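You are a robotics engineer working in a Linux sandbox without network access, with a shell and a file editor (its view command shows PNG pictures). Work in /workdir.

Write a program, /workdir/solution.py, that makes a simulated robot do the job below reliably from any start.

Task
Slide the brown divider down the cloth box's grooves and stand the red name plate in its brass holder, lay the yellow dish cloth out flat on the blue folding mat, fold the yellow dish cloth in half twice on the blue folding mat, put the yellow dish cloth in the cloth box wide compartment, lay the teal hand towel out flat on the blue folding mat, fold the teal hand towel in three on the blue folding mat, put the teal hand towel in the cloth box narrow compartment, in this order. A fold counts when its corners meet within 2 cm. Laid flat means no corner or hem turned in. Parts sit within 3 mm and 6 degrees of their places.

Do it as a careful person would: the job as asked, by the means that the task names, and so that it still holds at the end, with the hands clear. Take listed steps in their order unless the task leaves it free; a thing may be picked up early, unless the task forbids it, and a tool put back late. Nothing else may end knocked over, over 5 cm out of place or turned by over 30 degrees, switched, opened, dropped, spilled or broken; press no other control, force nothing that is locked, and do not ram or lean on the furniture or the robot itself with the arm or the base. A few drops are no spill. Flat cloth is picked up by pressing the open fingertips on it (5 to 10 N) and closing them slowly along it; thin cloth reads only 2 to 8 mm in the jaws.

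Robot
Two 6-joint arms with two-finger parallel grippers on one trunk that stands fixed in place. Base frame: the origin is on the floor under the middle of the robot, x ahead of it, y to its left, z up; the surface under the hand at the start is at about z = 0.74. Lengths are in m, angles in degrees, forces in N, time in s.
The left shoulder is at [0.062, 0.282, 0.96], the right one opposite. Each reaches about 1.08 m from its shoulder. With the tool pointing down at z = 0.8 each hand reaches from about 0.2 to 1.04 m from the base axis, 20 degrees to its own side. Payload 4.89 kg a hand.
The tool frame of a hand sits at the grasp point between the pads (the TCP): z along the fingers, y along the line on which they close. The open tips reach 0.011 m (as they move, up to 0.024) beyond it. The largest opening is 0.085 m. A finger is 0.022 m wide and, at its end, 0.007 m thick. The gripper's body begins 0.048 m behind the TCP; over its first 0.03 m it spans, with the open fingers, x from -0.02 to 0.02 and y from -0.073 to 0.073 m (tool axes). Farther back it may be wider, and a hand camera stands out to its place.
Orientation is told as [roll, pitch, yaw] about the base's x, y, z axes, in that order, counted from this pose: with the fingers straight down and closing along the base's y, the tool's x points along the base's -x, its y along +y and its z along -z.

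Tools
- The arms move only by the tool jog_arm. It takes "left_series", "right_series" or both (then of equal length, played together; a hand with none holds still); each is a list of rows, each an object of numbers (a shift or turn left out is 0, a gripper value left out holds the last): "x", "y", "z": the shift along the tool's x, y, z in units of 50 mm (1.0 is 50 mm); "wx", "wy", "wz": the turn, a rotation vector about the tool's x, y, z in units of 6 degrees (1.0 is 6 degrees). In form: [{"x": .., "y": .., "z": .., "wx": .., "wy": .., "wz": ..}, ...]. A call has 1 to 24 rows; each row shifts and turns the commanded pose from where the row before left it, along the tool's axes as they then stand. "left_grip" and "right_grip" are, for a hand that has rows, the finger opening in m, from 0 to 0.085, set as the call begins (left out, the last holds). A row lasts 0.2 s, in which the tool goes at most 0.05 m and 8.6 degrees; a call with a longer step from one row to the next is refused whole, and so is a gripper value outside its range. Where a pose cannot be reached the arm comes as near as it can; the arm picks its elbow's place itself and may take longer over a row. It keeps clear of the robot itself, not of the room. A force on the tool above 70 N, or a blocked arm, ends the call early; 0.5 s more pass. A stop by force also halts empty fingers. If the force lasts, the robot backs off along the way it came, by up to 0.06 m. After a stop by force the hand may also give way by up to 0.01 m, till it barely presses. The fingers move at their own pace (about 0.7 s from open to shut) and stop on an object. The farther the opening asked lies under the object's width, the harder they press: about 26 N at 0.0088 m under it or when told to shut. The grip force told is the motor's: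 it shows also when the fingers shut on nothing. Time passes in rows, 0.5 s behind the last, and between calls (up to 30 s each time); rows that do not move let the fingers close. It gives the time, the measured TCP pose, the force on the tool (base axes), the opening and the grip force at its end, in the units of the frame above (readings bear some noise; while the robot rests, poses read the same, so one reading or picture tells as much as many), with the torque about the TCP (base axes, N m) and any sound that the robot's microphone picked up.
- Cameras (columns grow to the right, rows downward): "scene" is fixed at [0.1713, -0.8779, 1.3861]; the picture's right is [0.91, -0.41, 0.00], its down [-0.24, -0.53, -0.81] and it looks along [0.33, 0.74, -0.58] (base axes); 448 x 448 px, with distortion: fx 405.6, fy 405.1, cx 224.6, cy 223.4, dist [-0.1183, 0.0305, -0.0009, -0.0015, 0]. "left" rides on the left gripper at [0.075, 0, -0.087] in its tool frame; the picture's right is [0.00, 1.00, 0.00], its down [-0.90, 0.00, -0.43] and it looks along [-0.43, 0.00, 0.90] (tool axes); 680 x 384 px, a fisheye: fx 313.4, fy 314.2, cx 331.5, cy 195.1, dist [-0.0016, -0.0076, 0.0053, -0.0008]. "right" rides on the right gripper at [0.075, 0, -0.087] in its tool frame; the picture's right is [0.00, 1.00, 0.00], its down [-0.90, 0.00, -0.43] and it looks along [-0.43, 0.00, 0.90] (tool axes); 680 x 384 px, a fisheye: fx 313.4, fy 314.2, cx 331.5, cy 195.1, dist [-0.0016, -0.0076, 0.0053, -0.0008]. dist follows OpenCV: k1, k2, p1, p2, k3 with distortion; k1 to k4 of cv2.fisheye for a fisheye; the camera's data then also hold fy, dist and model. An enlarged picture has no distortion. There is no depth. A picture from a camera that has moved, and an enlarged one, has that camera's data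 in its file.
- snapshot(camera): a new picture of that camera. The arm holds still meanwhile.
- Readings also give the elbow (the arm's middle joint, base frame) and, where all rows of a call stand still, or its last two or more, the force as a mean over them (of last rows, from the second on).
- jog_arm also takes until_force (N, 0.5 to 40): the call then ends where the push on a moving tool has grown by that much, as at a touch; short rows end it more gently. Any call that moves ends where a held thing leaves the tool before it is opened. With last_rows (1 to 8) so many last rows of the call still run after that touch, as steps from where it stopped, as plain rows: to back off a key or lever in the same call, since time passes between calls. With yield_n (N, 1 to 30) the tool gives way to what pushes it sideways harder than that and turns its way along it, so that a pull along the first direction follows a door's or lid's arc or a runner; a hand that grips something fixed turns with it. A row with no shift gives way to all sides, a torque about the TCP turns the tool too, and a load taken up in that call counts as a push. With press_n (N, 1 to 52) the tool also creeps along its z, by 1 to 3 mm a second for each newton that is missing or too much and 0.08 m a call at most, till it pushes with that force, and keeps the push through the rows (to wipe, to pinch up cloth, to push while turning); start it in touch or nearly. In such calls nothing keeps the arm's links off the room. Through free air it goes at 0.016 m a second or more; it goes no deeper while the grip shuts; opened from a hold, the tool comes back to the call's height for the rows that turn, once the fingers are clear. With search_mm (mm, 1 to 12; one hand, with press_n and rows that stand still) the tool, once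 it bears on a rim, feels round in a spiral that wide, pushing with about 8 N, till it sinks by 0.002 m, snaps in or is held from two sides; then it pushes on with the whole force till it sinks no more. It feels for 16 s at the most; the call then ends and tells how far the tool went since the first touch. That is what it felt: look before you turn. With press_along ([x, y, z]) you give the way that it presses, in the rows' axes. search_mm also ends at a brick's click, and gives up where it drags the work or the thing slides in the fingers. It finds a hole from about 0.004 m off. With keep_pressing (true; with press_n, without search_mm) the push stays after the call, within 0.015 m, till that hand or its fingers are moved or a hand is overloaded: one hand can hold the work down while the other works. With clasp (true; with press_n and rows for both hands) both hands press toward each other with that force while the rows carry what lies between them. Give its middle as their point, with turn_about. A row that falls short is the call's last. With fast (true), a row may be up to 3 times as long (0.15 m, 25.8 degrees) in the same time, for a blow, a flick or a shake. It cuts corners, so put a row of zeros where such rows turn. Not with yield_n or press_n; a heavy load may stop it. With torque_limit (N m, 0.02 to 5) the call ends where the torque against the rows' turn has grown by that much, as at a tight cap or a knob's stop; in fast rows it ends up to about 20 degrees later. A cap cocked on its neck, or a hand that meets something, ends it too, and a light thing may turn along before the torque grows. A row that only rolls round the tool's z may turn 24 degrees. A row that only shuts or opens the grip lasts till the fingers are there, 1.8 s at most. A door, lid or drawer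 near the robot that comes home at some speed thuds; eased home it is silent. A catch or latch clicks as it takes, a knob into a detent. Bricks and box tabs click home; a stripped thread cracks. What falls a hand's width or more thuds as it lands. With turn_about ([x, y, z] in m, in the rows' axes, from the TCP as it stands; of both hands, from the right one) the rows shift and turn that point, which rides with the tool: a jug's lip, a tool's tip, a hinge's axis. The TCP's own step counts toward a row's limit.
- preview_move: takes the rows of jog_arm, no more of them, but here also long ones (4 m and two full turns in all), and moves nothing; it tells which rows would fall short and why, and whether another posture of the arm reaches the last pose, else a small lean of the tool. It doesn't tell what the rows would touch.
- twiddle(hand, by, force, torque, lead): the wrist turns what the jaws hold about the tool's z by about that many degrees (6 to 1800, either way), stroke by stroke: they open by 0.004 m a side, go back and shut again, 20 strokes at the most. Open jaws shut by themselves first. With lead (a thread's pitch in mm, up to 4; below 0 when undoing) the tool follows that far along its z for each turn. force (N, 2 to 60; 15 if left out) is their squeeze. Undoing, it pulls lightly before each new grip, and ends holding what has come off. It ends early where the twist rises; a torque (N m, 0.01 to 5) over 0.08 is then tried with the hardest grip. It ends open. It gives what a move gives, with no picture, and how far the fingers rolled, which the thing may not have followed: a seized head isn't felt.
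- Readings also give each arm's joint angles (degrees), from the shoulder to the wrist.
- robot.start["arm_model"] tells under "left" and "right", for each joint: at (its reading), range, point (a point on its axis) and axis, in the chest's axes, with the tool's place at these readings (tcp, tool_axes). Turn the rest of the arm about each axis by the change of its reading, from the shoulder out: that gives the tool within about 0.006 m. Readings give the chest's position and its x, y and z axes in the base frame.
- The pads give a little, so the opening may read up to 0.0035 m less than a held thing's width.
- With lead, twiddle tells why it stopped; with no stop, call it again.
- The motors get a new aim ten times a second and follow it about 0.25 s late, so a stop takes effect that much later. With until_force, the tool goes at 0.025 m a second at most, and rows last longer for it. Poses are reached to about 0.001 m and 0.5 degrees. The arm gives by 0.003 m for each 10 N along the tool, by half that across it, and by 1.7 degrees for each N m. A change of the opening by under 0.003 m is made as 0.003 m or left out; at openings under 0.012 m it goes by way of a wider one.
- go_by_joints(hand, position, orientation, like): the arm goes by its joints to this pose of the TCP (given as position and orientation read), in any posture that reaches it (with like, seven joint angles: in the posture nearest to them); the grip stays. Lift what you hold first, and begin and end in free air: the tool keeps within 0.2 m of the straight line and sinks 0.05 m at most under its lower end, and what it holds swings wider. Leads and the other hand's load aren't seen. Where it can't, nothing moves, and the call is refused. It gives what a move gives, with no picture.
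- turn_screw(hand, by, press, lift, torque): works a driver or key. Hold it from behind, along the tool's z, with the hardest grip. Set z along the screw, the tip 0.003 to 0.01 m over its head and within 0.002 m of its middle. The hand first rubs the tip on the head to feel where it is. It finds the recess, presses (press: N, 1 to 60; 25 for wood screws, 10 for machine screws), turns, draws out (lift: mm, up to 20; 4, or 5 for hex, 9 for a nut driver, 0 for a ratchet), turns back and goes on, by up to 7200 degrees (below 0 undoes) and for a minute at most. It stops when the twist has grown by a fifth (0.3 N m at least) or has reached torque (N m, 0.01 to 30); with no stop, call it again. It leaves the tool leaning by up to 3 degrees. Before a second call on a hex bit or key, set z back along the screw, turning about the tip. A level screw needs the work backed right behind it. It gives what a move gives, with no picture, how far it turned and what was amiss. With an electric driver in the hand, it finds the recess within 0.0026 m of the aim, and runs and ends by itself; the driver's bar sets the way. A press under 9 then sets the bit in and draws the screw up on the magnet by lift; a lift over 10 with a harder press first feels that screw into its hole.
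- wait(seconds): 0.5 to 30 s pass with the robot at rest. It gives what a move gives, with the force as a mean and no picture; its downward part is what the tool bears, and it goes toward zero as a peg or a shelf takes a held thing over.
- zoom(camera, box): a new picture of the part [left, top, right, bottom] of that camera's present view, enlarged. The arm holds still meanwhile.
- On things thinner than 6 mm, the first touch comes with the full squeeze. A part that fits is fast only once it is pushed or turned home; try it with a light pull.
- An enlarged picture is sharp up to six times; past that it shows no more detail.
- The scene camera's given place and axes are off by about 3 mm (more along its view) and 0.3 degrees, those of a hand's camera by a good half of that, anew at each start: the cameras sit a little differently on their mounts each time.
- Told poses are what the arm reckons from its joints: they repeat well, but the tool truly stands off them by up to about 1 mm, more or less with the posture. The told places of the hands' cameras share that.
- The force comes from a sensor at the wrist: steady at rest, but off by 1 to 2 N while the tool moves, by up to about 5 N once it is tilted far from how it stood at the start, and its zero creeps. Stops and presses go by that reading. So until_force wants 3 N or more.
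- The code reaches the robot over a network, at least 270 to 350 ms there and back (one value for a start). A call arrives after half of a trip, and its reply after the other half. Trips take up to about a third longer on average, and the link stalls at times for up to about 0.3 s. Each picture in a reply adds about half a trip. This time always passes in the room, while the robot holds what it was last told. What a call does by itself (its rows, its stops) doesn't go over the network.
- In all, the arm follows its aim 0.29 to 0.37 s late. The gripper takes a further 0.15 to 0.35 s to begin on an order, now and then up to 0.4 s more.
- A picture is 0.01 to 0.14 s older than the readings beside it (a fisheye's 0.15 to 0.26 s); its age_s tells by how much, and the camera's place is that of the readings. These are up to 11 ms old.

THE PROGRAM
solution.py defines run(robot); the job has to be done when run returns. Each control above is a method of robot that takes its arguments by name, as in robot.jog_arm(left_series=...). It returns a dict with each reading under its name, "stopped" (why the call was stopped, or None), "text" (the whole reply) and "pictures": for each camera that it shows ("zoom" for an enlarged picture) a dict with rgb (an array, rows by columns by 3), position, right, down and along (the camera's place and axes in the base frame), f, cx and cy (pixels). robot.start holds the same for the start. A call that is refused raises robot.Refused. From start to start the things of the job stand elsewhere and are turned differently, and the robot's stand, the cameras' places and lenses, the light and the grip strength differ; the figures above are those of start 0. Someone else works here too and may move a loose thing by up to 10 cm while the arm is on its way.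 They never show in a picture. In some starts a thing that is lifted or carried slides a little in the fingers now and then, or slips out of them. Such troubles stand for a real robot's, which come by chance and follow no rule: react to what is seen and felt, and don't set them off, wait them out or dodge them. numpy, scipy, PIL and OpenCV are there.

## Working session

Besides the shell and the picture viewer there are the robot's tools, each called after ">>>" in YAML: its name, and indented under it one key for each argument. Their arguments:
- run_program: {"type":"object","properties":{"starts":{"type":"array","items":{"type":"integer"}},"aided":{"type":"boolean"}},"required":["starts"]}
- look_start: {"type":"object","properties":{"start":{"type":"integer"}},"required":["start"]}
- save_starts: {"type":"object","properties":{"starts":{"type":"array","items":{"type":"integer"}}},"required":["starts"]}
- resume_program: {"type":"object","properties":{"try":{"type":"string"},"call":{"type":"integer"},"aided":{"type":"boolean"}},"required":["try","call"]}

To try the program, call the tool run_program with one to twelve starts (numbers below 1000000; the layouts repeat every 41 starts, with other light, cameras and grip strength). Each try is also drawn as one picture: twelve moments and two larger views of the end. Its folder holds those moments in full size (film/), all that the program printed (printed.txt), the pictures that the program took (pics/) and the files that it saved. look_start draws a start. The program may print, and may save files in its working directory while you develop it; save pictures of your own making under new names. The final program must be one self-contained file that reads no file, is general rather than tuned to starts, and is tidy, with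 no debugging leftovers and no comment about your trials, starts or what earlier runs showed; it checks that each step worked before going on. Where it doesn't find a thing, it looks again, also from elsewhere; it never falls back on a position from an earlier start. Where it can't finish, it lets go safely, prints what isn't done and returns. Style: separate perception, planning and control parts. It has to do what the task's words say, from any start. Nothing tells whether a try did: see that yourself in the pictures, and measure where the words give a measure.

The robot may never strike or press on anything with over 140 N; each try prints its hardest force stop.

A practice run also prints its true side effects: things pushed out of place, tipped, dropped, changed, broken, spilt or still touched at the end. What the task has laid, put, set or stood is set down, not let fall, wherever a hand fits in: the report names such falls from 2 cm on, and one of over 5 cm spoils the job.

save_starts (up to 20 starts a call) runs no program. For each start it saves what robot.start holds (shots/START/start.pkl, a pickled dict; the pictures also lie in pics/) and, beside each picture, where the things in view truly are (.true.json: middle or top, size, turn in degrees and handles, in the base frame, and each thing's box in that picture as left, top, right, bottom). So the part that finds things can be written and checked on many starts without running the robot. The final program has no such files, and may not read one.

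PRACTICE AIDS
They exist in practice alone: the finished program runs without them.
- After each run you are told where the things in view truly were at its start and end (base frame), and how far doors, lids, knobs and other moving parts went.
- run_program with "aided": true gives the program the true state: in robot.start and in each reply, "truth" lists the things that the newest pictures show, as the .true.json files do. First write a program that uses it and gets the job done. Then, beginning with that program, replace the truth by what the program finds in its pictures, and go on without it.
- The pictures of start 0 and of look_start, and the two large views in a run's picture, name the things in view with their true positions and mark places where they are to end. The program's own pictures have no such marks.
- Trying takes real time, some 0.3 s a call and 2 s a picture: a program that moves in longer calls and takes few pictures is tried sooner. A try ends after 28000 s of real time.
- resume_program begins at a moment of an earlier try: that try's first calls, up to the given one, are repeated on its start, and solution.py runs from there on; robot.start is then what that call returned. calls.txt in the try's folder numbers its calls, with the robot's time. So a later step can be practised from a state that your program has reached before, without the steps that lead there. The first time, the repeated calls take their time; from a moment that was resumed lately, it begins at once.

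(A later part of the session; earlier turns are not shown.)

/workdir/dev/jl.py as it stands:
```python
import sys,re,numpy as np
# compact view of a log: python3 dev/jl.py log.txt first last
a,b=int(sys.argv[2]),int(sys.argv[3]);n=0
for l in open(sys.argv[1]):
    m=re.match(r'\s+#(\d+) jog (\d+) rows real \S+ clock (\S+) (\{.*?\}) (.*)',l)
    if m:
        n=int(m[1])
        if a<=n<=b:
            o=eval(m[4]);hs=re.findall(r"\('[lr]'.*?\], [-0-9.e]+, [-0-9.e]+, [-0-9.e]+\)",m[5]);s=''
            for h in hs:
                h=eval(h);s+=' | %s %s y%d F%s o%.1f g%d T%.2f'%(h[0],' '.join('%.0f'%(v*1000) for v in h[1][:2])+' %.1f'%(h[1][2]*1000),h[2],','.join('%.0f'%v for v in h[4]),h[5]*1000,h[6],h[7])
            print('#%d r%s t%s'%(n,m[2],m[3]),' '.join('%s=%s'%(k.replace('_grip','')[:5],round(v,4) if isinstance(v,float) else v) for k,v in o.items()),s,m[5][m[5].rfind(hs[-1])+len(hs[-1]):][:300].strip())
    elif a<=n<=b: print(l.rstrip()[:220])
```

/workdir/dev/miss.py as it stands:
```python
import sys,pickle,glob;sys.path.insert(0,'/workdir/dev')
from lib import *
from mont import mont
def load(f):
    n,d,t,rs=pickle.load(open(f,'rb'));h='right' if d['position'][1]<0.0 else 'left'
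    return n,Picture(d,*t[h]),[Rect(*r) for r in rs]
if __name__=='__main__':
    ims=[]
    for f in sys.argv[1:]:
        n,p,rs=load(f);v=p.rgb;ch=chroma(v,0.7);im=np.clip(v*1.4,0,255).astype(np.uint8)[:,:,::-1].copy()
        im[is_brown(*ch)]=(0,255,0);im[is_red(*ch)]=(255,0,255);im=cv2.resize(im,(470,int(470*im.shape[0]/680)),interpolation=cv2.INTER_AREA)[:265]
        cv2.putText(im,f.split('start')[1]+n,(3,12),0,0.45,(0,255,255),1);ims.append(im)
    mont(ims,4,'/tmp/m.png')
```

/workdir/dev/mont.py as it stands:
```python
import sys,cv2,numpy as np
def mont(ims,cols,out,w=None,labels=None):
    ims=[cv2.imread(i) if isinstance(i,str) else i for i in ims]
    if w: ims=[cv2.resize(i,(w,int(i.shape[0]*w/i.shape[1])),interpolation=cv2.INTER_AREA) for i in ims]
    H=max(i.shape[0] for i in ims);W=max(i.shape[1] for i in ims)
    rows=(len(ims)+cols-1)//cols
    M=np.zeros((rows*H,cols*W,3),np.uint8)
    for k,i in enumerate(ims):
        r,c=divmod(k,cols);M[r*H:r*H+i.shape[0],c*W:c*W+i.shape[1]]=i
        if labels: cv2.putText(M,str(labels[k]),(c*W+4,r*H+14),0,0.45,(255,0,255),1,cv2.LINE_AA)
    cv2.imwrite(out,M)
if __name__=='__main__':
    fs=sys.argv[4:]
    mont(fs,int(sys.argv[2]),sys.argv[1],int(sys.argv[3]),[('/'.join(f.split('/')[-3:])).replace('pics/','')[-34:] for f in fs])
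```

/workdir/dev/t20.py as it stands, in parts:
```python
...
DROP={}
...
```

>>> run_program:
  starts: [24,34,19,20,21,23,25,26]
  aided: true

```text
start 24: the program ran to its end; ended at 416 s after 250 calls; force stops 0; side effects: none; picture: runs/034_start24/film.png
truly, at the start (base frame, m): brown divider middle [0.75, -0.094, 0.768], turned -95.0 degrees; red name plate middle [0.81, -0.099, 0.781], turned -95.0 degrees; yellow dish cloth middle [0.442, 0.357, 0.759], its own corners [[0.421, 0.373, 0.741], [0.403, 0.305, 0.741], [0.503, 0.334, 0.741], [0.413, 0.446, 0.746]], 25% lying open; blue folding mat top [0.52, 0.02, 0.742], turned -90.0 degrees; cloth box wide compartment top [0.587, -0.33, 0.746], turned -90.0 degrees; teal hand towel middle [0.655, 0.35, 0.751], its own corners [[0.688, 0.483, 0.741], [0.744, 0.357, 0.741], [0.729, 0.238, 0.753], [0.524, 0.313, 0.744]], 52% lying open; cloth box narrow compartment top [0.433, -0.33, 0.746], turned -90.0 degrees; cloth box middle [0.535, -0.33, 0.758], turned -90.0 degrees; slotted rest middle [0.78, -0.096, 0.749], turned -95.0 degrees
truly, at the end (base frame, m): brown divider middle [0.494, -0.329, 0.768], turned -90.0 degrees; red name plate middle [0.691, -0.328, 0.781], turned -90.0 degrees; yellow dish cloth middle [0.442, 0.357, 0.759], its own corners [[0.421, 0.373, 0.741], [0.403, 0.305, 0.741], [0.503, 0.334, 0.741], [0.413, 0.446, 0.746]], 25% lying open; blue folding mat top [0.52, 0.02, 0.742], turned -90.0 degrees; cloth box wide compartment top [0.588, -0.328, 0.746], turned -90.0 degrees; teal hand towel middle [0.655, 0.35, 0.751], its own corners [[0.688, 0.483, 0.741], [0.744, 0.357, 0.741], [0.729, 0.238, 0.753], [0.524, 0.313, 0.744]], 52% lying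 open; cloth box narrow compartment top [0.434, -0.329, 0.746], turned -90.0 degrees; cloth box middle [0.535, -0.329, 0.758], turned -90.0 degrees
truly, parts that move: number thirty-four staff locker door turns from 0 (shut) to 92 (open) degrees: 0 at the start, 0 to 0 on the way, 0 at the end
DONE 159
the red name plate lies where no hand can take it

start 34: the program ran to its end; ended at 434 s after 242 calls; force stops 0; side effects: none; picture: runs/034_start34/film.png
truly, at the start (base frame, m): brown divider middle [0.789, -0.165, 0.768], turned -68.0 degrees; red name plate middle [0.844, -0.142, 0.781], turned -68.0 degrees; yellow dish cloth middle [0.437, 0.213, 0.758], its own corners [[0.397, 0.244, 0.741], [0.392, 0.15, 0.741], [0.513, 0.198, 0.741], [0.445, 0.313, 0.741]], 24% lying open; blue folding mat top [0.52, -0.08, 0.742], turned -90.0 degrees; cloth box wide compartment top [0.587, -0.43, 0.746], turned -90.0 degrees; teal hand towel middle [0.679, 0.189, 0.753], its own corners [[0.739, 0.267, 0.767], [0.749, 0.173, 0.741], [0.729, 0.063, 0.741], [0.546, 0.172, 0.741]], 48% lying open; cloth box narrow compartment top [0.433, -0.43, 0.746], turned -90.0 degrees; cloth box middle [0.535, -0.43, 0.758], turned -90.0 degrees; slotted rest middle [0.817, -0.153, 0.749], turned -68.0 degrees
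truly, at the end (base frame, m): brown divider middle [0.764, -0.197, 0.747], turned -66.0 degrees; red name plate middle [0.778, -0.329, 0.747], turned -70.0 degrees; yellow dish cloth middle [0.437, 0.213, 0.758], its own corners [[0.397, 0.244, 0.741], [0.392, 0.15, 0.741], [0.513, 0.198, 0.741], [0.445, 0.313, 0.741]], 24% lying open; blue folding mat top [0.52, -0.08, 0.742], turned -90.0 degrees; cloth box wide compartment top [0.587, -0.43, 0.746], turned -90.0 degrees; teal hand towel middle [0.679, 0.189, 0.753], its own corners [[0.739, 0.267, 0.767], [0.749, 0.173, 0.741], [0.729, 0.063, 0.741], [0.546, 0.172, 0.741]], 48% lying open; cloth box narrow compartment top [0.433, -0.43, 0.746], turned -90.0 degrees; cloth box middle [0.535, -0.43, 0.758], turned -90.0 degrees
the brown divider does not sit in its place
the red name plate is not to be seen

start 19: the program ran to its end; ended at 391 s after 238 calls; force stops 0; side effects: none; picture: runs/034_start19/film.png
truly, at the start (base frame, m): brown divider middle [0.815, -0.09, 0.768], turned -91.0 degrees; red name plate middle [0.875, -0.091, 0.781], turned -91.0 degrees; yellow dish cloth middle [0.509, 0.323, 0.761], its own corners [[0.496, 0.329, 0.741], [0.492, 0.257, 0.745], [0.576, 0.318, 0.741], [0.483, 0.413, 0.741]], 19% lying open; blue folding mat top [0.57, 0.02, 0.742], turned -90.0 degrees; cloth box wide compartment top [0.638, -0.33, 0.746], turned -90.0 degrees; teal hand towel middle [0.765, 0.322, 0.754], its own corners [[0.836, 0.384, 0.76], [0.82, 0.293, 0.741], [0.764, 0.197, 0.742], [0.678, 0.358, 0.741]], 35% lying open; cloth box narrow compartment top [0.484, -0.33, 0.746], turned -90.0 degrees; cloth box middle [0.585, -0.33, 0.758], turned -90.0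 degrees; slotted rest middle [0.845, -0.091, 0.749], turned -91.0 degrees
truly, at the end (base frame, m): brown divider middle [0.787, -0.165, 0.753], turned -89.0 degrees; red name plate middle [0.746, -0.278, 0.773], turned -73.0 degrees; yellow dish cloth middle [0.509, 0.323, 0.761], its own corners [[0.496, 0.329, 0.741], [0.492, 0.257, 0.745], [0.576, 0.318, 0.741], [0.483, 0.413, 0.741]], 19% lying open; blue folding mat top [0.57, 0.02, 0.742], turned -90.0 degrees; cloth box wide compartment top [0.638, -0.33, 0.746], turned -90.0 degrees; teal hand towel middle [0.765, 0.322, 0.754], its own corners [[0.836, 0.384, 0.76], [0.82, 0.293, 0.741], [0.764, 0.197, 0.742], [0.678, 0.358, 0.741]], 35% lying open; cloth box narrow compartment top [0.484, -0.33, 0.746], turned -90.0 degrees; cloth box middle [0.585, -0.33, 0.758], turned -90.0 degrees
truly, parts that move: number thirty-four staff locker door turns from 0 (shut) to 92 (open) degrees: 0 at the start, 0 to 0 on the way, 0 at the end
the brown divider does not sit in its place
the red name plate is not to be seen

start 20: the program ran to its end; ended at 483 s after 278 calls; force stops 0; side effects: none; picture: runs/034_start20/film.png
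truly, at the start (base frame, m): brown divider middle [0.917, -0.104, 0.768], turned -72.0 degrees; red name plate middle [0.974, -0.085, 0.781], turned -72.0 degrees; yellow dish cloth middle [0.633, 0.374, 0.758], its own corners [[0.606, 0.379, 0.741], [0.613, 0.308, 0.741], [0.703, 0.37, 0.741], [0.589, 0.466, 0.743]], 26% lying open; blue folding mat top [0.67, 0.02, 0.742], turned -90.0 degrees; cloth box wide compartment top [0.737, -0.33, 0.746], turned -90.0 degrees; teal hand towel middle [0.85, 0.324, 0.752], its own corners [[0.9, 0.445, 0.741], [0.919, 0.304, 0.741], [0.915, 0.216, 0.746], [0.754, 0.264, 0.741]], 44% lying open; cloth box narrow compartment top [0.583, -0.33, 0.746], turned -90.0 degrees; cloth box middle [0.685, -0.33, 0.758], turned -90.0 degrees
truly, at the end (base frame, m): brown divider middle [0.842, -0.144, 0.753], turned -28.0 degrees; red name plate middle [0.842, -0.33, 0.781], turned 90.0 degrees; yellow dish cloth middle [0.633, 0.374, 0.758], its own corners [[0.606, 0.379, 0.741], [0.613, 0.308, 0.741], [0.703, 0.37, 0.741], [0.589, 0.466, 0.743]], 26% lying open; blue folding mat top [0.67, 0.02, 0.742], turned -90.0 degrees; cloth box wide compartment top [0.738, -0.33, 0.746], turned -90.0 degrees; teal hand towel middle [0.85, 0.324, 0.752], its own corners [[0.9, 0.445, 0.741], [0.919, 0.304, 0.741], [0.915, 0.216, 0.746], [0.754, 0.264, 0.741]], 44% lying open; cloth box narrow compartment top [0.584, -0.33, 0.746], turned -90.0 degrees; cloth box middle [0.685, -0.33, 0.758], turned -90.0 degrees
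truly, parts that move: number thirty-four staff locker door turns from 0 (shut) to 92 (open) degrees: 0 at the start, 0 to 0 on the way, 0 at the end
the brown divider does not sit in its place
DONE 277

start 21: the program ran to its end; ended at 467 s after 282 calls; force stops 0; side effects: none; picture: runs/034_start21/film.png
truly, at the start (base frame, m): brown divider middle [0.78, -0.033, 0.768], turned -90.0 degrees; red name plate middle [0.84, -0.033, 0.781], turned -90.0 degrees; yellow dish cloth middle [0.522, 0.34, 0.757], its own corners [[0.492, 0.355, 0.741], [0.485, 0.281, 0.741], [0.568, 0.328, 0.741], [0.506, 0.43, 0.741]], 29% lying open; blue folding mat top [0.57, -0.03, 0.742], turned -90.0 degrees; cloth box wide compartment top [0.637, -0.38, 0.746], turned -90.0 degrees; teal hand towel middle [0.748, 0.253, 0.753], its own corners [[0.824, 0.313, 0.769], [0.819, 0.217, 0.741], [0.785, 0.134, 0.758], [0.616, 0.248, 0.741]], 46% lying open; cloth box narrow compartment top [0.483, -0.38, 0.746], turned -90.0 degrees; cloth box middle [0.585, -0.38, 0.758], turned -90.0 degrees; slotted rest middle [0.81, -0.033, 0.749], turned -90.0 degrees
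truly, at the end (base frame, m): brown divider middle [0.545, -0.38, 0.768], turned -90.0 degrees; red name plate middle [0.766, -0.366, 0.763], turned -90.0 degrees; yellow dish cloth middle [0.522, 0.34, 0.757], its own corners [[0.492, 0.355, 0.741], [0.485, 0.281, 0.741], [0.568, 0.328, 0.741], [0.506, 0.43, 0.741]], 29% lying open; blue folding mat top [0.57, -0.03, 0.742], turned -90.0 degrees; cloth box wide compartment top [0.638, -0.38, 0.746], turned -90.0 degrees; teal hand towel middle [0.748, 0.253, 0.753], its own corners [[0.824, 0.313, 0.769], [0.819, 0.217, 0.741], [0.785, 0.134, 0.758], [0.616, 0.248, 0.741]], 46% lying open; cloth box narrow compartment top [0.484, -0.38, 0.746], turned -90.0 degrees; cloth box middle [0.585, -0.38, 0.758], turned -90.0 degrees
truly, parts that move: number thirty-four staff locker door turns from 0 (shut) to 92 (open) degrees: 0 at the start, 0 to 0 on the way, 0 at the end
DONE 123
the red name plate does not sit in its place

start 23: the program ran to its end; ended at 396 s after 238 calls; force stops 0; side effects: none; picture: runs/034_start23/film.png
truly, at the start (base frame, m): brown divider middle [0.85, -0.161, 0.768], turned -82.0 degrees; red name plate middle [0.91, -0.153, 0.781], turned -82.0 degrees; yellow dish cloth middle [0.539, 0.176, 0.76], its own corners [[0.512, 0.187, 0.741], [0.521, 0.106, 0.741], [0.595, 0.177, 0.742], [0.498, 0.27, 0.741]], 25% lying open; blue folding mat top [0.62, -0.13, 0.742], turned -90.0 degrees; cloth box wide compartment top [0.687, -0.48, 0.746], turned -90.0 degrees; teal hand towel middle [0.738, 0.227, 0.753], its own corners [[0.802, 0.298, 0.767], [0.808, 0.206, 0.741], [0.782, 0.111, 0.741], [0.615, 0.209, 0.743]], 41% lying open; cloth box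 narrow compartment top [0.533, -0.48, 0.746], turned -90.0 degrees; cloth box middle [0.635, -0.48, 0.758], turned -90.0 degrees; slotted rest middle [0.88, -0.157, 0.749], turned -82.0 degrees
truly, at the end (base frame, m): brown divider middle [0.593, -0.48, 0.768], turned 90.0 degrees; red name plate middle [0.79, -0.48, 0.781], turned -90.0 degrees; yellow dish cloth middle [0.539, 0.176, 0.76], its own corners [[0.512, 0.187, 0.741], [0.521, 0.106, 0.741], [0.595, 0.177, 0.742], [0.498, 0.27, 0.741]], 25% lying open; blue folding mat top [0.62, -0.13, 0.742], turned -90.0 degrees; cloth box wide compartment top [0.687, -0.48, 0.746], turned -90.0 degrees; teal hand towel middle [0.738, 0.227, 0.753], its own corners [[0.802, 0.298, 0.767], [0.808, 0.206, 0.741], [0.782, 0.111, 0.741], [0.615, 0.209, 0.743]], 41% lying open; cloth box narrow compartment top [0.533, -0.479, 0.746], turned -90.0 degrees; cloth box middle [0.634, -0.48, 0.758], turned -90.0 degrees
truly, parts that move: number thirty-four staff locker door turns from 0 (shut) to 92 (open) degrees: 0 at the start, 0 to 0 on the way, 0 at the end
DONE 159
the red name plate lies where no hand can take it

start 25: the program ran to its end; ended at 450 s after 287 calls; force stops 0; side effects: none; picture: runs/034_start25/film.png
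truly, at the start (base frame, m): brown divider middle [0.809, 0.026, 0.768], turned -97.0 degrees; red name plate middle [0.869, 0.019, 0.781], turned -97.0 degrees; yellow dish cloth middle [0.505, 0.371, 0.759], its own corners [[0.482, 0.373, 0.741], [0.474, 0.299, 0.748], [0.578, 0.348, 0.741], [0.454, 0.449, 0.749]], 26% lying open; blue folding mat top [0.57, 0.02, 0.742], turned -90.0 degrees; cloth box wide compartment top [0.637, -0.33, 0.746], turned -90.0 degrees; teal hand towel middle [0.731, 0.295, 0.753], its own corners [[0.786, 0.416, 0.742], [0.813, 0.281, 0.741], [0.779, 0.174, 0.741], [0.624, 0.242, 0.741]], 45% lying open; cloth box narrow compartment top [0.483, -0.33, 0.746], turned -90.0 degrees; cloth box middle [0.585, -0.33, 0.758], turned -90.0 degrees; slotted rest middle [0.839, 0.022, 0.749], turned -97.0 degrees; broom cupboard door middle [0.509, 0.85, 1.015], turned to 0.0 degrees (shut 0.0, open 108.0)
truly, at the end (base frame, m): brown divider middle [0.542, -0.33, 0.768], turned -90.0 degrees; red name plate middle [0.739, -0.329, 0.781], turned -90.0 degrees; yellow dish cloth middle [0.505, 0.371, 0.759], its own corners [[0.482, 0.373, 0.741], [0.474, 0.299, 0.748], [0.578, 0.348, 0.741], [0.454, 0.449, 0.749]], 26% lying open; blue folding mat top [0.57, 0.02, 0.742], turned -90.0 degrees; cloth box wide compartment top [0.636, -0.33, 0.746], turned -90.0 degrees; teal hand towel middle [0.731, 0.295, 0.753], its own corners [[0.786, 0.416, 0.742], [0.813, 0.281, 0.741], [0.779, 0.174, 0.741], [0.624, 0.242, 0.741]], 45% lying open; cloth box narrow compartment top [0.482, -0.33, 0.746], turned -90.0 degrees; cloth box middle [0.584, -0.33, 0.758], turned -90.0 degrees
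truly, parts that move: broom cupboard door turns from 0 (shut) to 108 (open) degrees: 0 at the start, 0 to 0 on the way, 0 at the end; number thirty-four staff locker door turns from 0 (shut) to 92 (open) degrees: 0 at the start, 0 to 0 on the way, 0 at the end
DONE 220
DONE 286

start 26: the program ran to its end; ended at 514 s after 307 calls; force stops 0; side effects: none; picture: runs/034_start26/film.png
truly, at the start (base frame, m): brown divider middle [0.821, -0.051, 0.768], turned -82.0 degrees; red name plate middle [0.88, -0.043, 0.781], turned -82.0 degrees; yellow dish cloth middle [0.486, 0.346, 0.759], its own corners [[0.477, 0.357, 0.741], [0.462, 0.286, 0.742], [0.573, 0.343, 0.741], [0.492, 0.45, 0.742]], 23% lying open; blue folding mat top [0.57, 0.02, 0.742], turned -90.0 degrees; cloth box wide compartment top [0.637, -0.33, 0.746], turned -90.0 degrees; teal hand towel middle [0.728, 0.329, 0.754], its own corners [[0.78, 0.405, 0.775], [0.81, 0.331, 0.741], [0.769, 0.207, 0.741], [0.604, 0.302, 0.741]], 42% lying open; cloth box narrow compartment top [0.483, -0.33, 0.746], turned -90.0 degrees; cloth box middle [0.585, -0.33, 0.758], turned -90.0 degrees; slotted rest middle [0.851, -0.047, 0.749], turned -82.0 degrees
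truly, at the end (base frame, m): brown divider middle [0.546, -0.326, 0.768], turned 91.0 degrees; red name plate middle [0.743, -0.323, 0.781], turned -89.0 degrees; yellow dish cloth middle [0.486, 0.346, 0.759], its own corners [[0.477, 0.357, 0.741], [0.462, 0.286, 0.742], [0.573, 0.343, 0.741], [0.492, 0.45, 0.742]], 23% lying open; blue folding mat top [0.57, 0.02, 0.742], turned -90.0 degrees; cloth box wide compartment top [0.639, -0.325, 0.746], turned -89.0 degrees; teal hand towel middle [0.728, 0.329, 0.754], its own corners [[0.78, 0.405, 0.775], [0.81, 0.331, 0.741], [0.769, 0.207, 0.741], [0.604, 0.302, 0.741]], 42% lying open; cloth box narrow compartment top [0.485, -0.328, 0.746], turned -89.0 degrees; cloth box middle [0.586, -0.326, 0.758], turned -89.0 degrees
truly, parts that move: number thirty-four staff locker door turns from 0 (shut) to 92 (open) degrees: 0 at the start, 0 to 0 on the way, 0 at the end
DONE 202
the red name plate lies where no hand can take it
```

```bash
cd /workdir; cat > dev/see.sh <<'E'
#!/bin/bash
grep -E "^(SEE|FEEL|DROP|DONE|FAILED|Trace|.*Error)|left the tool" $1/log.txt | grep -vE "spot_box \(|measure_box \(|spot_mat \(|spot_part .* \[|stayed.*True" | sed -E 's/array\(//g; s/np.float64//g; s/  +/ /g; s/^SEE //; s/.*#([0-9]+) jog.*left the tool.*/\1 SLIP/; s/(\.[0-9]{4})[0-9]+/\1/g; s/[()'"'"',]//g; s/measure_part/M/; s/plan_leg/L/' | cut -c1-130
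E
chmod +x dev/see.sh; for s in 24 26; do echo == $s; dev/see.sh runs/034_start$s; done; for s in 34 19 20; do echo == $s; dev/see.sh runs/034_start$s | head -14; done; echo == 21; dev/see.sh runs/034_start21 | tail -8
```

```text
== 24
2 spot_mat None
4 spot_mat None
6 spot_mat [0.523 0.018] 0.0
17 spot_box [ 0.5326 -0.3311] 0.0
19 measure_box [ 0.5271 -0.3298] 0.01
27 M brown [ 0.7502 -0.0931 0.7704] [ 0.01 -0.  -1. ] -95.3 {centre: [0.75 -0.094 0.768] yaw: -95.0 tilt: 0}
27 L brown right 0.006 [ 0.  0.  -0.001] 0 0
DROP 0.05 0
39 spot_box [ 0.5341 -0.3296] 0.0
41 measure_box [ 0.5272 -0.3296] 0.0
49 M brown [ 0.7083 -0.1026 0.7487] [1.  0.  0.04] 90.3 {centre: [0.709 -0.103 0.747] yaw: -90.0 tilt: 95}
49 L brown None
49 L brown right 0.006 [0.  0.  0.001] 45 0
49 L brown left 0.045 [0.008 0.08  0. ] 2 45
56 spot_box [ 0.5326 -0.3311] 0.0
58 measure_box [ 0.5273 -0.3298] 0.0
66 M brown [ 0.7082 -0.103  0.7498] [-1.  -0.01 0.02] 90.3 {centre: [0.709 -0.103 0.747] yaw: -90.0 tilt: 95}
66 L brown None
66 L brown right 0.006 [0.  0.  0.001] 45 0
66 L brown left 0.045 [-0.008 0.08  0. ] 1 45
73 spot_box [ 0.5326 -0.3281] 0.0
75 measure_box [ 0.527  -0.3296] 0.04
83 M brown [ 0.7085 -0.1025 0.7489] [-1.  -0.01 -0.04] 90.3 {centre: [0.709 -0.103 0.747] yaw: -90.0 tilt: 95}
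83 L brown None
83 L brown right 0.006 [0.  0.  0.001] 45 0
83 L brown left 0.045 [-0.008 0.08  0. ] 2 45
90 spot_box [ 0.5326 -0.3311] 0.0
92 measure_box [ 0.5273 -0.3297] 0.02
100 M brown [ 0.7083 -0.1029 0.7494] [1.  0.01 0.01] 90.4 {centre: [0.709 -0.103 0.747] yaw: -90.0 tilt: 95}
100 L brown None
100 L brown right 0.006 [0.  0.  0.001] 45 0
100 L brown left 0.045 [0.008 0.08  0. ] 1 45
107 spot_box [ 0.5319 -0.3294] -0.94
109 measure_box [ 0.527  -0.3298] -0.01
117 M brown [ 0.7084 -0.1024 0.7495] [1.  0.01 0.03] -89.6 {centre: [0.709 -0.103 0.747] yaw: -90.0 tilt: 95}
117 L brown None
117 L brown right 0.006 [0.  0.  0.001] 45 0
117 L brown left 0.045 [-0.008 -0.08  0. ] 1 45
FEEL 141 [ 0.4935 -0.3298 0.7685] None
145 spot_box [ 0.5326 -0.3296] 0.0
147 measure_box [ 0.5272 -0.3296] 0.01
155 M brown [ 0.4936 -0.3293 0.7698] [ 0.02 0.  -1. ] -90.0 {centre: [0.493 -0.33 0.768] yaw: -90.0 tilt: 180}
159 press_home 1.0993e-05
DONE brown divider
161 spot_box [ 0.5326 -0.3296] 0.0
163 measure_box [ 0.5273 -0.3295] 0.02
171 M red n [ 0.8103 -0.0997 0.7821] [0.02 0.01 1. ] -95.9 {centre: [0.811 -0.1 0.781] yaw: -96.0 tilt: 0}
171 L red n right 0.006 [0.  0.  0.014] 0 0
DROP 0.6 20
183 spot_box [ 0.5326 -0.3296] 0.0
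185 measure_box [ 0.5272 -0.3295] 0.03
193 M red n [ 0.7797 -0.2427 0.7455] [ 0.99 -0.11 -0.02] 83.9 {centre: [0.78 -0.243 0.743] yaw: -96.0 tilt: 90}
193 L red n None
193 L red n right 0.06 [0.01  0.  0.011] 2 0
207 spot_box [ 0.5326 -0.3311] 0.0
209 measure_box [ 0.5272 -0.3297] 0.01
217 M red n [0.52  0.0012 0.7463] [-1.  -0.  0.02] -89.9 {centre: [0.52 0.001 0.745] yaw: 90.0 tilt: 90}
217 L red n right 0.06 [0.003 0.  0.008] 44 45
FEEL 235 [ 0.6907 -0.3297 0.781 ] None
239 spot_box [ 0.5371 -0.3281] 0.0
241 measure_box [ 0.5278 -0.3284] 0.23
249 M red n [ 0.6911 -0.3273 0.7831] [ 0.01 -0.  -1. ] -89.7 {centre: [0.691 -0.328 0.781] yaw: -90.0 tilt: 0}
249 L red n None
249 L red n None
FAILED the red name plate lies where no hand can take it
== 26
2 spot_mat [0.572 0.02 ] 0.0
13 spot_box [ 0.5832 -0.3284] 0.0
15 measure_box [ 0.5789 -0.3285] -0.02
23 M brown [ 0.8225 -0.0492 0.7695] [ 0.02 0.  -1. ] -82.5 {centre: [0.821 -0.051 0.768] yaw: -82.0 tilt: 0}
23 L brown right 0.006 [ 0.  0.  -0.001] 0 0
DROP 0.8 20
35 spot_box [ 0.5847 -0.3239] 0.0
37 measure_box [ 0.5787 -0.3286] -0.02
45 M brown [ 0.5819 -0.274  0.7709] [-0.99 -0.15 0.06] 98.2 {centre: [0.582 -0.275 0.768] yaw: -82.0 tilt: 89}
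45 L brown None
45 L brown right 0.006 [0.  0.  0.001] 45 0
45 L brown None
45 L brown right 0.045 [-0.018 -0.002 0. ] 4 5
47 part_stayed brown False
49 spot_box [ 0.5832 -0.3239] 0.0
51 measure_box [ 0.5789 -0.3287] -0.05
59 M brown [ 0.583  -0.2734 0.769 ] [ 0.99 0.15 -0.07] 98.2 {centre: [0.582 -0.275 0.768] yaw: -82.0 tilt: 89}
59 L brown None
59 L brown right 0.006 [0.  0.  0.001] 45 0
59 L brown None
59 L brown right 0.045 [ 0.018 -0.002 0. ] 5 5
71 spot_box [ 0.5832 -0.3299] 0.0
73 measure_box [ 0.5789 -0.3286] -0.04
81 M brown [5.718e-01 6.000e-04 7.463e-01] [-1.  -0.  0.07] 90.2 {centre: [0.571 0.0 0.745] yaw: -90.0 tilt: 90}
81 L brown None
81 L brown right 0.006 [0.  0.  0.001] 45 0
81 L brown left 0.045 [-0.007 -0.08  0. ] 4 45
FEEL 100 [ 0.5454 -0.3286 0.7685] -0.3600
FEEL 106 [ 0.5454 -0.33 0.7685] -0.3100
FEEL 112 [ 0.5454 -0.3272 0.7685] -0.2899
FEEL 120 [ 0.5454 -0.3314 0.7685] -0.1500
FEEL 124 [ 0.5489 -0.3286 0.7685] -0.0300
FEEL 130 [ 0.5419 -0.3286 0.7685] 0.2098
FEEL 138 [ 0.5454 -0.3258 0.7685] -0.3099
FEEL 146 [ 0.5454 -0.3328 0.7685] 0.0800
154 spot_box [ 0.5847 -0.3284] 0.0
156 measure_box [ 0.5793 -0.3285] -0.11
158 spot_part brown None
160 spot_part brown None
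168 M brown [0.5709 0.0046 0.7671] [ 0. -0. -1.] 89.9 {centre: [0.57 0.004 0.764] yaw: 90.0 tilt: 0}
168 L brown right 0.006 [ 0.  0.  -0.001] 0 0
FEEL 184 [ 0.5458 -0.3284 0.7685] None
188 spot_box [ 0.5862 -0.3284] 0.0
190 measure_box [ 0.5799 -0.3286] -0.12
198 M brown [ 0.5471 -0.3273 0.7705] [ 0.02 -0.  -1. ] -90.2 {centre: [0.546 -0.329 0.768] yaw: 90.0 tilt: 0}
202 press_home -0.0001
DONE brown divider
204 spot_box [ 0.5862 -0.3284] 0.0
206 measure_box [ 0.5803 -0.3283] -0.12
214 M red n [ 0.8839 -0.0409 0.7825] [-0.02 -0.01 1. ] -82.2 {centre: [0.882 -0.042 0.781] yaw: -82.0 tilt: 0}
214 L red n right 0.006 [0.  0.  0.014] 5 5
DROP 0.05 -20
228 spot_box [ 0.5862 -0.3284] 0.0
230 measure_box [ 0.5802 -0.3283] -0.12
238 M red n [0.9476 0.0477 0.7425] [-0.86 0.5  0. ] 59.7 {centre: [0.945 0.045 0.743] yaw: 59.0 tilt: 90}
238 L red n left 0.06 [0.002 0.  0.013] 45 45
245 box_stayed False
248 spot_box [ 0.5862 -0.3284] 0.0
250 measure_box [ 0.5802 -0.3286] -0.1
254 box_stayed False
257 spot_box [ 0.5862 -0.3284] 0.0
259 measure_box [ 0.5796 -0.3283] -0.12
FEEL 268 [ 0.7431 -0.3287 0.781 ] 0.0300
FEEL 274 [ 0.7431 -0.3273 0.781 ] -0.2502
FEEL 282 [ 0.7431 -0.3301 0.781 ] 0.2099
FEEL 291 [ 0.7431 -0.3259 0.781 ] None
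296 spot_box [ 0.5907 -0.3254] 0.0
298 measure_box [ 0.5806 -0.3248] 0.83
306 M red n [ 0.745  -0.3218 0.7826] [ 0.04 0.01 -1. ] -89.1 {centre: [0.743 -0.323 0.781] yaw: -89.0 tilt: 0}
306 L red n None
306 L red n None
FAILED the red name plate lies where no hand can take it
== 34
2 spot_mat None
4 spot_mat None
6 spot_mat None
8 spot_mat [ 0.517 -0.077] 0.0
19 spot_box [ 0.535  -0.4289] 0.0
21 measure_box [ 0.5285 -0.4289] -0.18
29 M brown [ 0.7898 -0.1639 0.7721] [-0.01 -0.02 -1. ] -68.0 {centre: [0.789 -0.165 0.768] yaw: -68.0 tilt: 0}
29 L brown right 0.006 [ 0.  0.  -0.001] 0 0
DROP 0.15 20
41 spot_box [ 0.535  -0.4289] 0.0
43 measure_box [ 0.5289 -0.4286] -0.19
51 M brown [ 0.7656 -0.1955 0.7533] [-0.8  -0.35 -0.48] -65.8 {centre: [0.765 -0.197 0.752] yaw: -66.0 tilt: 67}
51 L brown None
51 L brown right 0.006 [0.  0.  0.001] 45 0
== 19
2 spot_mat None
4 spot_mat [0.5685 0.0175] -0.49
15 spot_box [ 0.5839 -0.3275] 0.0
17 measure_box [ 0.5788 -0.328 ] 0.38
25 M brown [ 0.8161 -0.0882 0.7689] [ 0.02 -0.  -1. ] -90.3 {centre: [0.815 -0.09 0.768] yaw: -91.0 tilt: 0}
25 L brown right 0.006 [ 0.  0.  -0.001] 0 0
DROP 0.3 -20
37 spot_box [ 0.5839 -0.329 ] 0.0
39 measure_box [ 0.5789 -0.3277] 0.36
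47 M brown [ 0.7877 -0.1627 0.7548] [-0.87 -0.02 -0.5 ] -89.0 {centre: [0.787 -0.165 0.753] yaw: -89.0 tilt: 118}
47 L brown None
47 L brown right 0.006 [0.  0.  0.001] 45 0
47 L brown left 0.045 [ 0.003 -0.08  0. ] 30 45
49 part_stayed brown False
== 20
2 spot_mat [0.671 0.019] 0.0
13 spot_box [ 0.6839 -0.3272] 0.0
15 measure_box [ 0.678  -0.3275] -0.03
23 M brown [ 0.9179 -0.1017 0.7683] [ 0.03 0.01 -1. ] -71.7 {centre: [0.917 -0.104 0.768] yaw: -72.0 tilt: 0}
23 L brown left 0.006 [ 0.  -0.041 -0.003] 20 20
DROP 0.4 0
35 spot_box [ 0.6839 -0.3272] 0.0
37 measure_box [ 0.6777 -0.3274] -0.03
45 M brown [ 0.8432 -0.1423 0.7545] [0.43 0.82 0.38] 152.5 {centre: [0.842 -0.144 0.753] yaw: -28.0 tilt: 112}
45 L brown None
45 L brown right 0.006 [0.  0.  0.001] 45 0
45 L brown left 0.045 [0.002 0.079 0. ] 27 47
47 part_stayed brown False
49 spot_box [ 0.6824 -0.3272] 0.0
== 21
251 measure_box [ 0.5785 -0.3802] -0.06
259 M red n [ 0.7668 -0.3657 0.7628] [-0.79 -0.  0.62] 89.9 {centre: [0.765 -0.366 0.763] yaw: -90.0 tilt: 53}
259 L red n right 0.06 [-0.006 0.  -0.002] 27 25
266 spot_box [ 0.5818 -0.3796] 0.0
268 measure_box [ 0.5783 -0.3799] -0.05
276 M red n [ 0.7668 -0.3655 0.7631] [-0.79 -0.  0.61] -90.1 {centre: [0.766 -0.366 0.763] yaw: -90.0 tilt: 53}
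276 L red n right 0.06 [ 0.006 0.  -0.002] 27 25
FAILED the red name plate does not sit in its place
```

```bash
cd /workdir && python3 dev/jl.py runs/034_start24/log.txt 50 55 | cut -c1-330;python3 dev/jl.py runs/034_start24/log.txt 118 141 | cut -c1-230; python3 dev/jl.py runs/034_start21/log.txt 260 265 | cut -c1-300;  python3 dev/jl.py runs/034_start26/log.txt 262 293 | cut -c1-200; dev/see.sh runs/034_start34 | sed -n 15,24p; ls runs/034_start{19,20,26}/miss*|head -30 | tr '\n' ' '; python3 dev/miss.py runs/034_start19/miss049.pkl runs/034_start20/miss047.pkl runs/034_start26/miss047.pkl runs/034_start26/miss245.pkl runs/034_start34/miss00[246].pkl runs/034_start19/miss002.pkl
```

```text
#50 r15 t77.0 left=0.059  | l 706 -23 780.0 y90 F-0,0,1 o59.3 g0 T0.00 | r 324 -282 999.7 y0 F-1,0,-1 o19.9 g0 T-0.02 
SEE 51 part_stayed brown True
#52 r10 t80.3 until=5.0  | l 709 -22 750.6 y90 F-0,0,2 o59.3 g0 T-0.03 TOUCH row 10 (left hand): t
#53 r1 t81.3 left=0.059  | l 709 -22 750.7 y90 F-1,0,2 o59.3 g0 T-0.03 
#54 r3 t82.8   | l 707 -22 790.5 y90 F-0,0,0 o59.3 g0 T-0.02 
#55 r14 t86.6   | l 321 316 997.4 y0 F-1,0,0 o59.3 g0 T-0.06 | r 564 -329 1138.8 y0 F-1,0,-1 o19.9 g0 T-0.09 
SEE 56 spot_box  (array([ 0.5326, -0.3311]), 0.0)
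#118 r15 t189.8 left=0.059  | l 705 -26 781.0 y90 F-0,0,1 o59.3 g0 T0.01 | r 324 -283 999.0 y0 F-0,-0,0 o19.9 g0 T0.04 
SEE 119 part_stayed brown True
#120 r10 t193.1 until=5.0  | l 708 -22 741.2 y90 F-0,0,1 o59.3 g0 T0.00 
#121 r1 t194.6 left=0.03  | l 708 -22 741.3 y90 F0,-0,2 o45.2 g30 T-0.04 
#122 r6 t196.7   | l 708 -23 843.5 y90 F0,-0,-0 o45.2 g30 T0.08 
#123 r14 t200.4   | l 570 15 864.3 y0 F-3,1,1 o45.2 g31 T0.09 
#124 r8 t202.9 right=0.02  | l 570 15 864.3 y0 F-3,1,1 o45.2 g30 T0.05 | r 489 -9 899.5 y0 F-4,1,-0 o19.9 g0 T-0.05 
#125 r11 t206.0 until=5.0  | r 490 19 871.7 y0 F-4,1,-0 o19.9 g0 T-0.06 
#126 r1 t207.5 right=0.0  | r 490 19 871.1 y0 F-4,-1,-0 o6.5 g30 T-0.46 
#127 r1 t209.0 left=0.059  | l 570 15 863.8 y0 F-3,1,1 o59.3 g0 T-0.02 
#128 r3 t210.5   | l 570 43 892.1 y0 F-4,1,1 o59.3 g0 T-0.01 
#129 r9 t213.3   | l 323 318 1001.0 y0 F-0,0,1 o59.3 g0 T0.01 | r 490 19 871.7 y0 F-3,1,-0 o6.1 g29 T-0.10 
#130 r1 t214.4   | r 490 19 871.7 y0 F-3,1,-0 o6.1 g29 T-0.10 
#131 r14 t218.1   | r 493 -330 871.5 y89 F-0,1,-1 o6.1 g29 T-0.13 
SEE 132 box_stayed  True
#133 r3 t220.1   | r 494 -330 812.5 y90 F-1,0,-0 o6.1 g29 T-0.03 
#134 r2 t221.3   | r 494 -330 812.3 y90 F-1,0,-0 o6.1 g29 T-0.04 
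#135 r4 t223.0 until=4.0  | r 494 -330 796.4 y89 F-0,0,-0 o6.1 g29 T-0.04 
#136 r2 t224.4   | r 494 -330 796.4 y89 F-0,0,0 o6.1 g30 T-0.01 
#137 r2 t225.7 until=9.0  | r 494 -330 789.8 y89 F-1,0,-0 o6.1 g29 T-0.04 
#138 r2 t227.0   | r 494 -330 789.9 y89 F-1,0,-0 o6.1 g29 T-0.07 
#139 r2 t228.3 until=9.0  | r 493 -330 782.2 y90 F1,-0,0 o6.1 g29 T0.04 
#140 r2 t229.6   | r 493 -330 782.1 y90 F1,-0,-0 o6.1 g29 T0.02 
#141 r5 t231.6 until=9.0  | r 494 -330 770.5 y90 F0,0,1 o6.1 g29 T-0.15 TOUCH row 5 (right hand): t
FEEL 141 [ 0.4935 -0.3298  0.7685] None
#260 r5 t431.8 right=0.074  | l 373 270 999.8 y0 F-0,-1,1 o0.0 g31 T0.22 | r 746 -365 793.1 y0 F1,2,-0 o74.0 g0 T-0.26 
SEE 261 part_stayed red n True
#262 r11 t435.2 until=5.0  | r 758 -366 767.8 y0 F1,2,0 o74.0 g0 T-0.32 TOUCH row 10 (right hand):
#263 r1 t436.5 right=0.074  | r 758 -366 767.9 y0 F1,2,-0 o74.0 g0 T-0.30 
#264 r3 t438.1   | r 741 -366 803.3 y0 F2,2,-1 o74.0 g0 T-0.27 
#265 r8 t440.7   | l 373 269 999.8 y0 F-0,-1,0 o0.0 g31 T0.18 | r 616 -381 1138.7 y0 F-0,-0,-0 o74.0 g0 T0.06 
SEE 266 spot_box  (array([ 0.5818, -0.3796]), 0.0)
#262 r1 t445.6   | l 741 -328 896.7 y-179 F-0,1,1 o60.0 g36 T-0.11 
#263 r4 t447.5   | l 741 -328 834.8 y-180 F-0,1,0 o60.0 g35 T-0.11 
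#264 r2 t448.8   | l 741 -328 835.0 y-180 F0,1,0 o60.0 g36 T-0.12 
#265 r4 t450.6 until=4.0  | l 742 -329 820.3 y-180 F0,2,2 o60.0 g35 T-0.14 
#266 r2 t451.9   | l 742 -329 820.3 y-180 F-0,1,1 o60.0 g36 T-0.11 
#267 r2 t453.2 until=9.0  | l 741 -330 818.5 y-180 F-1,0,9 o60.0 g36 T0.05 
#268 r2 t454.6   | l 741 -330 817.3 y-180 F-2,0,6 o60.0 g35 T-0.15 
FEEL 268 [ 0.7431 -0.3287  0.781 ] 0.030082467364664075
#269 r1 t455.9   | l 742 -326 831.8 y-180 F0,1,1 o60.0 g35 T-0.09 
#270 r2 t457.2   | l 742 -326 831.5 y-180 F-0,1,1 o60.0 g35 T-0.09 
#271 r3 t458.7 until=4.0  | l 742 -327 821.1 y-180 F-0,1,1 o60.0 g35 T-0.13 
#272 r2 t460.1   | l 741 -327 821.0 y-180 F-0,1,1 o60.0 g36 T-0.12 
#273 r2 t461.4 until=9.0  | l 741 -327 819.1 y-180 F-0,2,10 o60.0 g36 T0.14 
#274 r2 t462.8   | l 741 -327 819.1 y-180 F-0,2,10 o60.0 g35 T0.16 
FEEL 274 [ 0.7431 -0.3273  0.781 ] -0.2502057959126871
#275 r1 t463.9   | l 741 -331 828.9 y-180 F0,1,0 o60.0 g36 T-0.14 
#276 r2 t465.2   | l 741 -331 829.8 y-180 F-0,1,1 o60.0 g35 T-0.13 
#277 r3 t466.8 until=4.0  | l 741 -330 819.8 y-180 F-0,1,1 o60.0 g35 T-0.11 
#278 r2 t468.1   | l 741 -330 819.8 y-180 F-0,1,1 o60.0 g36 T-0.10 
#279 r2 t469.4 until=9.0  | l 741 -331 815.2 y-180 F-2,0,4 o60.0 g35 T-0.14 
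#280 r2 t470.8   | l 741 -331 814.9 y-180 F-2,-1,3 o60.0 g36 T-0.15 
#281 r3 t472.3 until=9.0  | l 742 -330 805.9 y-180 F-1,-2,4 o60.0 g35 T-0.33 
#282 r2 t473.6   | l 742 -330 805.5 y-180 F-1,-2,3 o60.0 g35 T-0.34 
FEEL 282 [ 0.7431 -0.3301  0.781 ] 0.20993765458500918
#283 r2 t474.9   | l 742 -325 834.3 y-180 F0,1,1 o60.0 g35 T-0.11 
#284 r2 t476.3   | l 742 -325 834.4 y-180 F0,1,1 o60.0 g35 T-0.11 
#285 r4 t478.2 until=4.0  | l 742 -326 819.8 y-180 F-0,1,1 o60.0 g35 T-0.10 
#286 r2 t479.5   | l 742 -326 820.0 y-180 F-0,1,1 o60.0 g35 T-0.12 
#287 r2 t480.9 until=9.0  | l 741 -327 815.3 y-180 F0,0,3 o60.0 g35 T-0.10 
#288 r2 t482.2   | l 741 -327 814.9 y-180 F0,-0,4 o60.0 g35 T-0.16 
#289 r3 t483.7 until=9.0  | l 741 -326 804.3 y-179 F1,-1,1 o60.0 g36 T-0.24 
#290 r2 t485.1   | l 741 -326 805.1 y-179 F-0,0,0 o60.0 g36 T-0.22 
#291 r4 t486.8 until=9.0  | l 741 -326 795.0 y-180 F-2,3,9 o60.0 g35 T-0.25 
FEEL 291 [ 0.7431 -0.3259  0.781 ] None
#292 r1 t488.9 left=0.074  | l 741 -326 795.0 y-180 F-0,1,1 o74.1 g0 T-0.11 
#293 r3 t490.5   | l 713 -326 817.6 y-180 F0,1,1 o74.1 g0 T-0.09 
51 L brown left 0.045 [ 0.003 -0.08  0. ] 29 45
53 part_stayed brown False
55 spot_box [ 0.535  -0.4289] 0.0
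57 measure_box [ 0.5287 -0.429 ] -0.17
65 M brown [ 0.7652 -0.1961 0.7544] [-0.8  -0.35 -0.49] -65.8 {centre: [0.765 -0.197 0.752] yaw: -66.0 tilt: 67}
65 L brown None
65 L brown right 0.006 [0.  0.  0.001] 45 0
65 L brown left 0.045 [ 0.003 -0.08  0. ] 30 45
67 part_stayed brown False
69 spot_box [ 0.535  -0.4289] 0.0
runs/034_start19/miss002.pkl runs/034_start19/miss049.pkl runs/034_start19/miss063.pkl runs/034_start19/miss077.pkl runs/034_start19/miss091.pkl runs/034_start19/miss105.pkl runs/034_start19/miss119.pkl runs/034_start19/miss133.pkl runs/034_start19/miss147.pkl runs/034_start19/miss181.pkl runs/034_start19/miss189.pkl runs/034_start19/miss197.pkl runs/034_start19/miss205.pkl runs/034_start19/miss213.pkl runs/034_start19/miss221.pkl runs/034_start19/miss229.pkl runs/034_start19/miss237.pkl runs/034_start20/miss047.pkl runs/034_start20/miss061.pkl runs/034_start20/miss075.pkl runs/034_start20/miss089.pkl runs/034_start20/miss103.pkl runs/034_start20/miss117.pkl runs/034_start20/miss131.pkl runs/034_start20/miss145.pkl runs/034_start26/miss047.pkl runs/034_start26/miss158.pkl runs/034_start26/miss160.pkl runs/034_start26/miss245.pkl runs/034_start26/miss254.pkl Traceback (most recent call last):
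  File "/workdir/dev/miss.py", line 10, in <module>
    n,p,rs=load(f);v=p.rgb;ch=chroma(v,0.7);im=np.clip(v*1.4,0,255).astype(np.uint8)[:,:,::-1].copy()
           ~~~~^^^
  File "/workdir/dev/miss.py", line 5, in load
    n,d,t,rs=pickle.load(open(f,'rb'));h='right' if d['position'][1]<0.0 else 'left'
    ^^^^^^^^
ValueError: too many values to unpack (expected 4)
```

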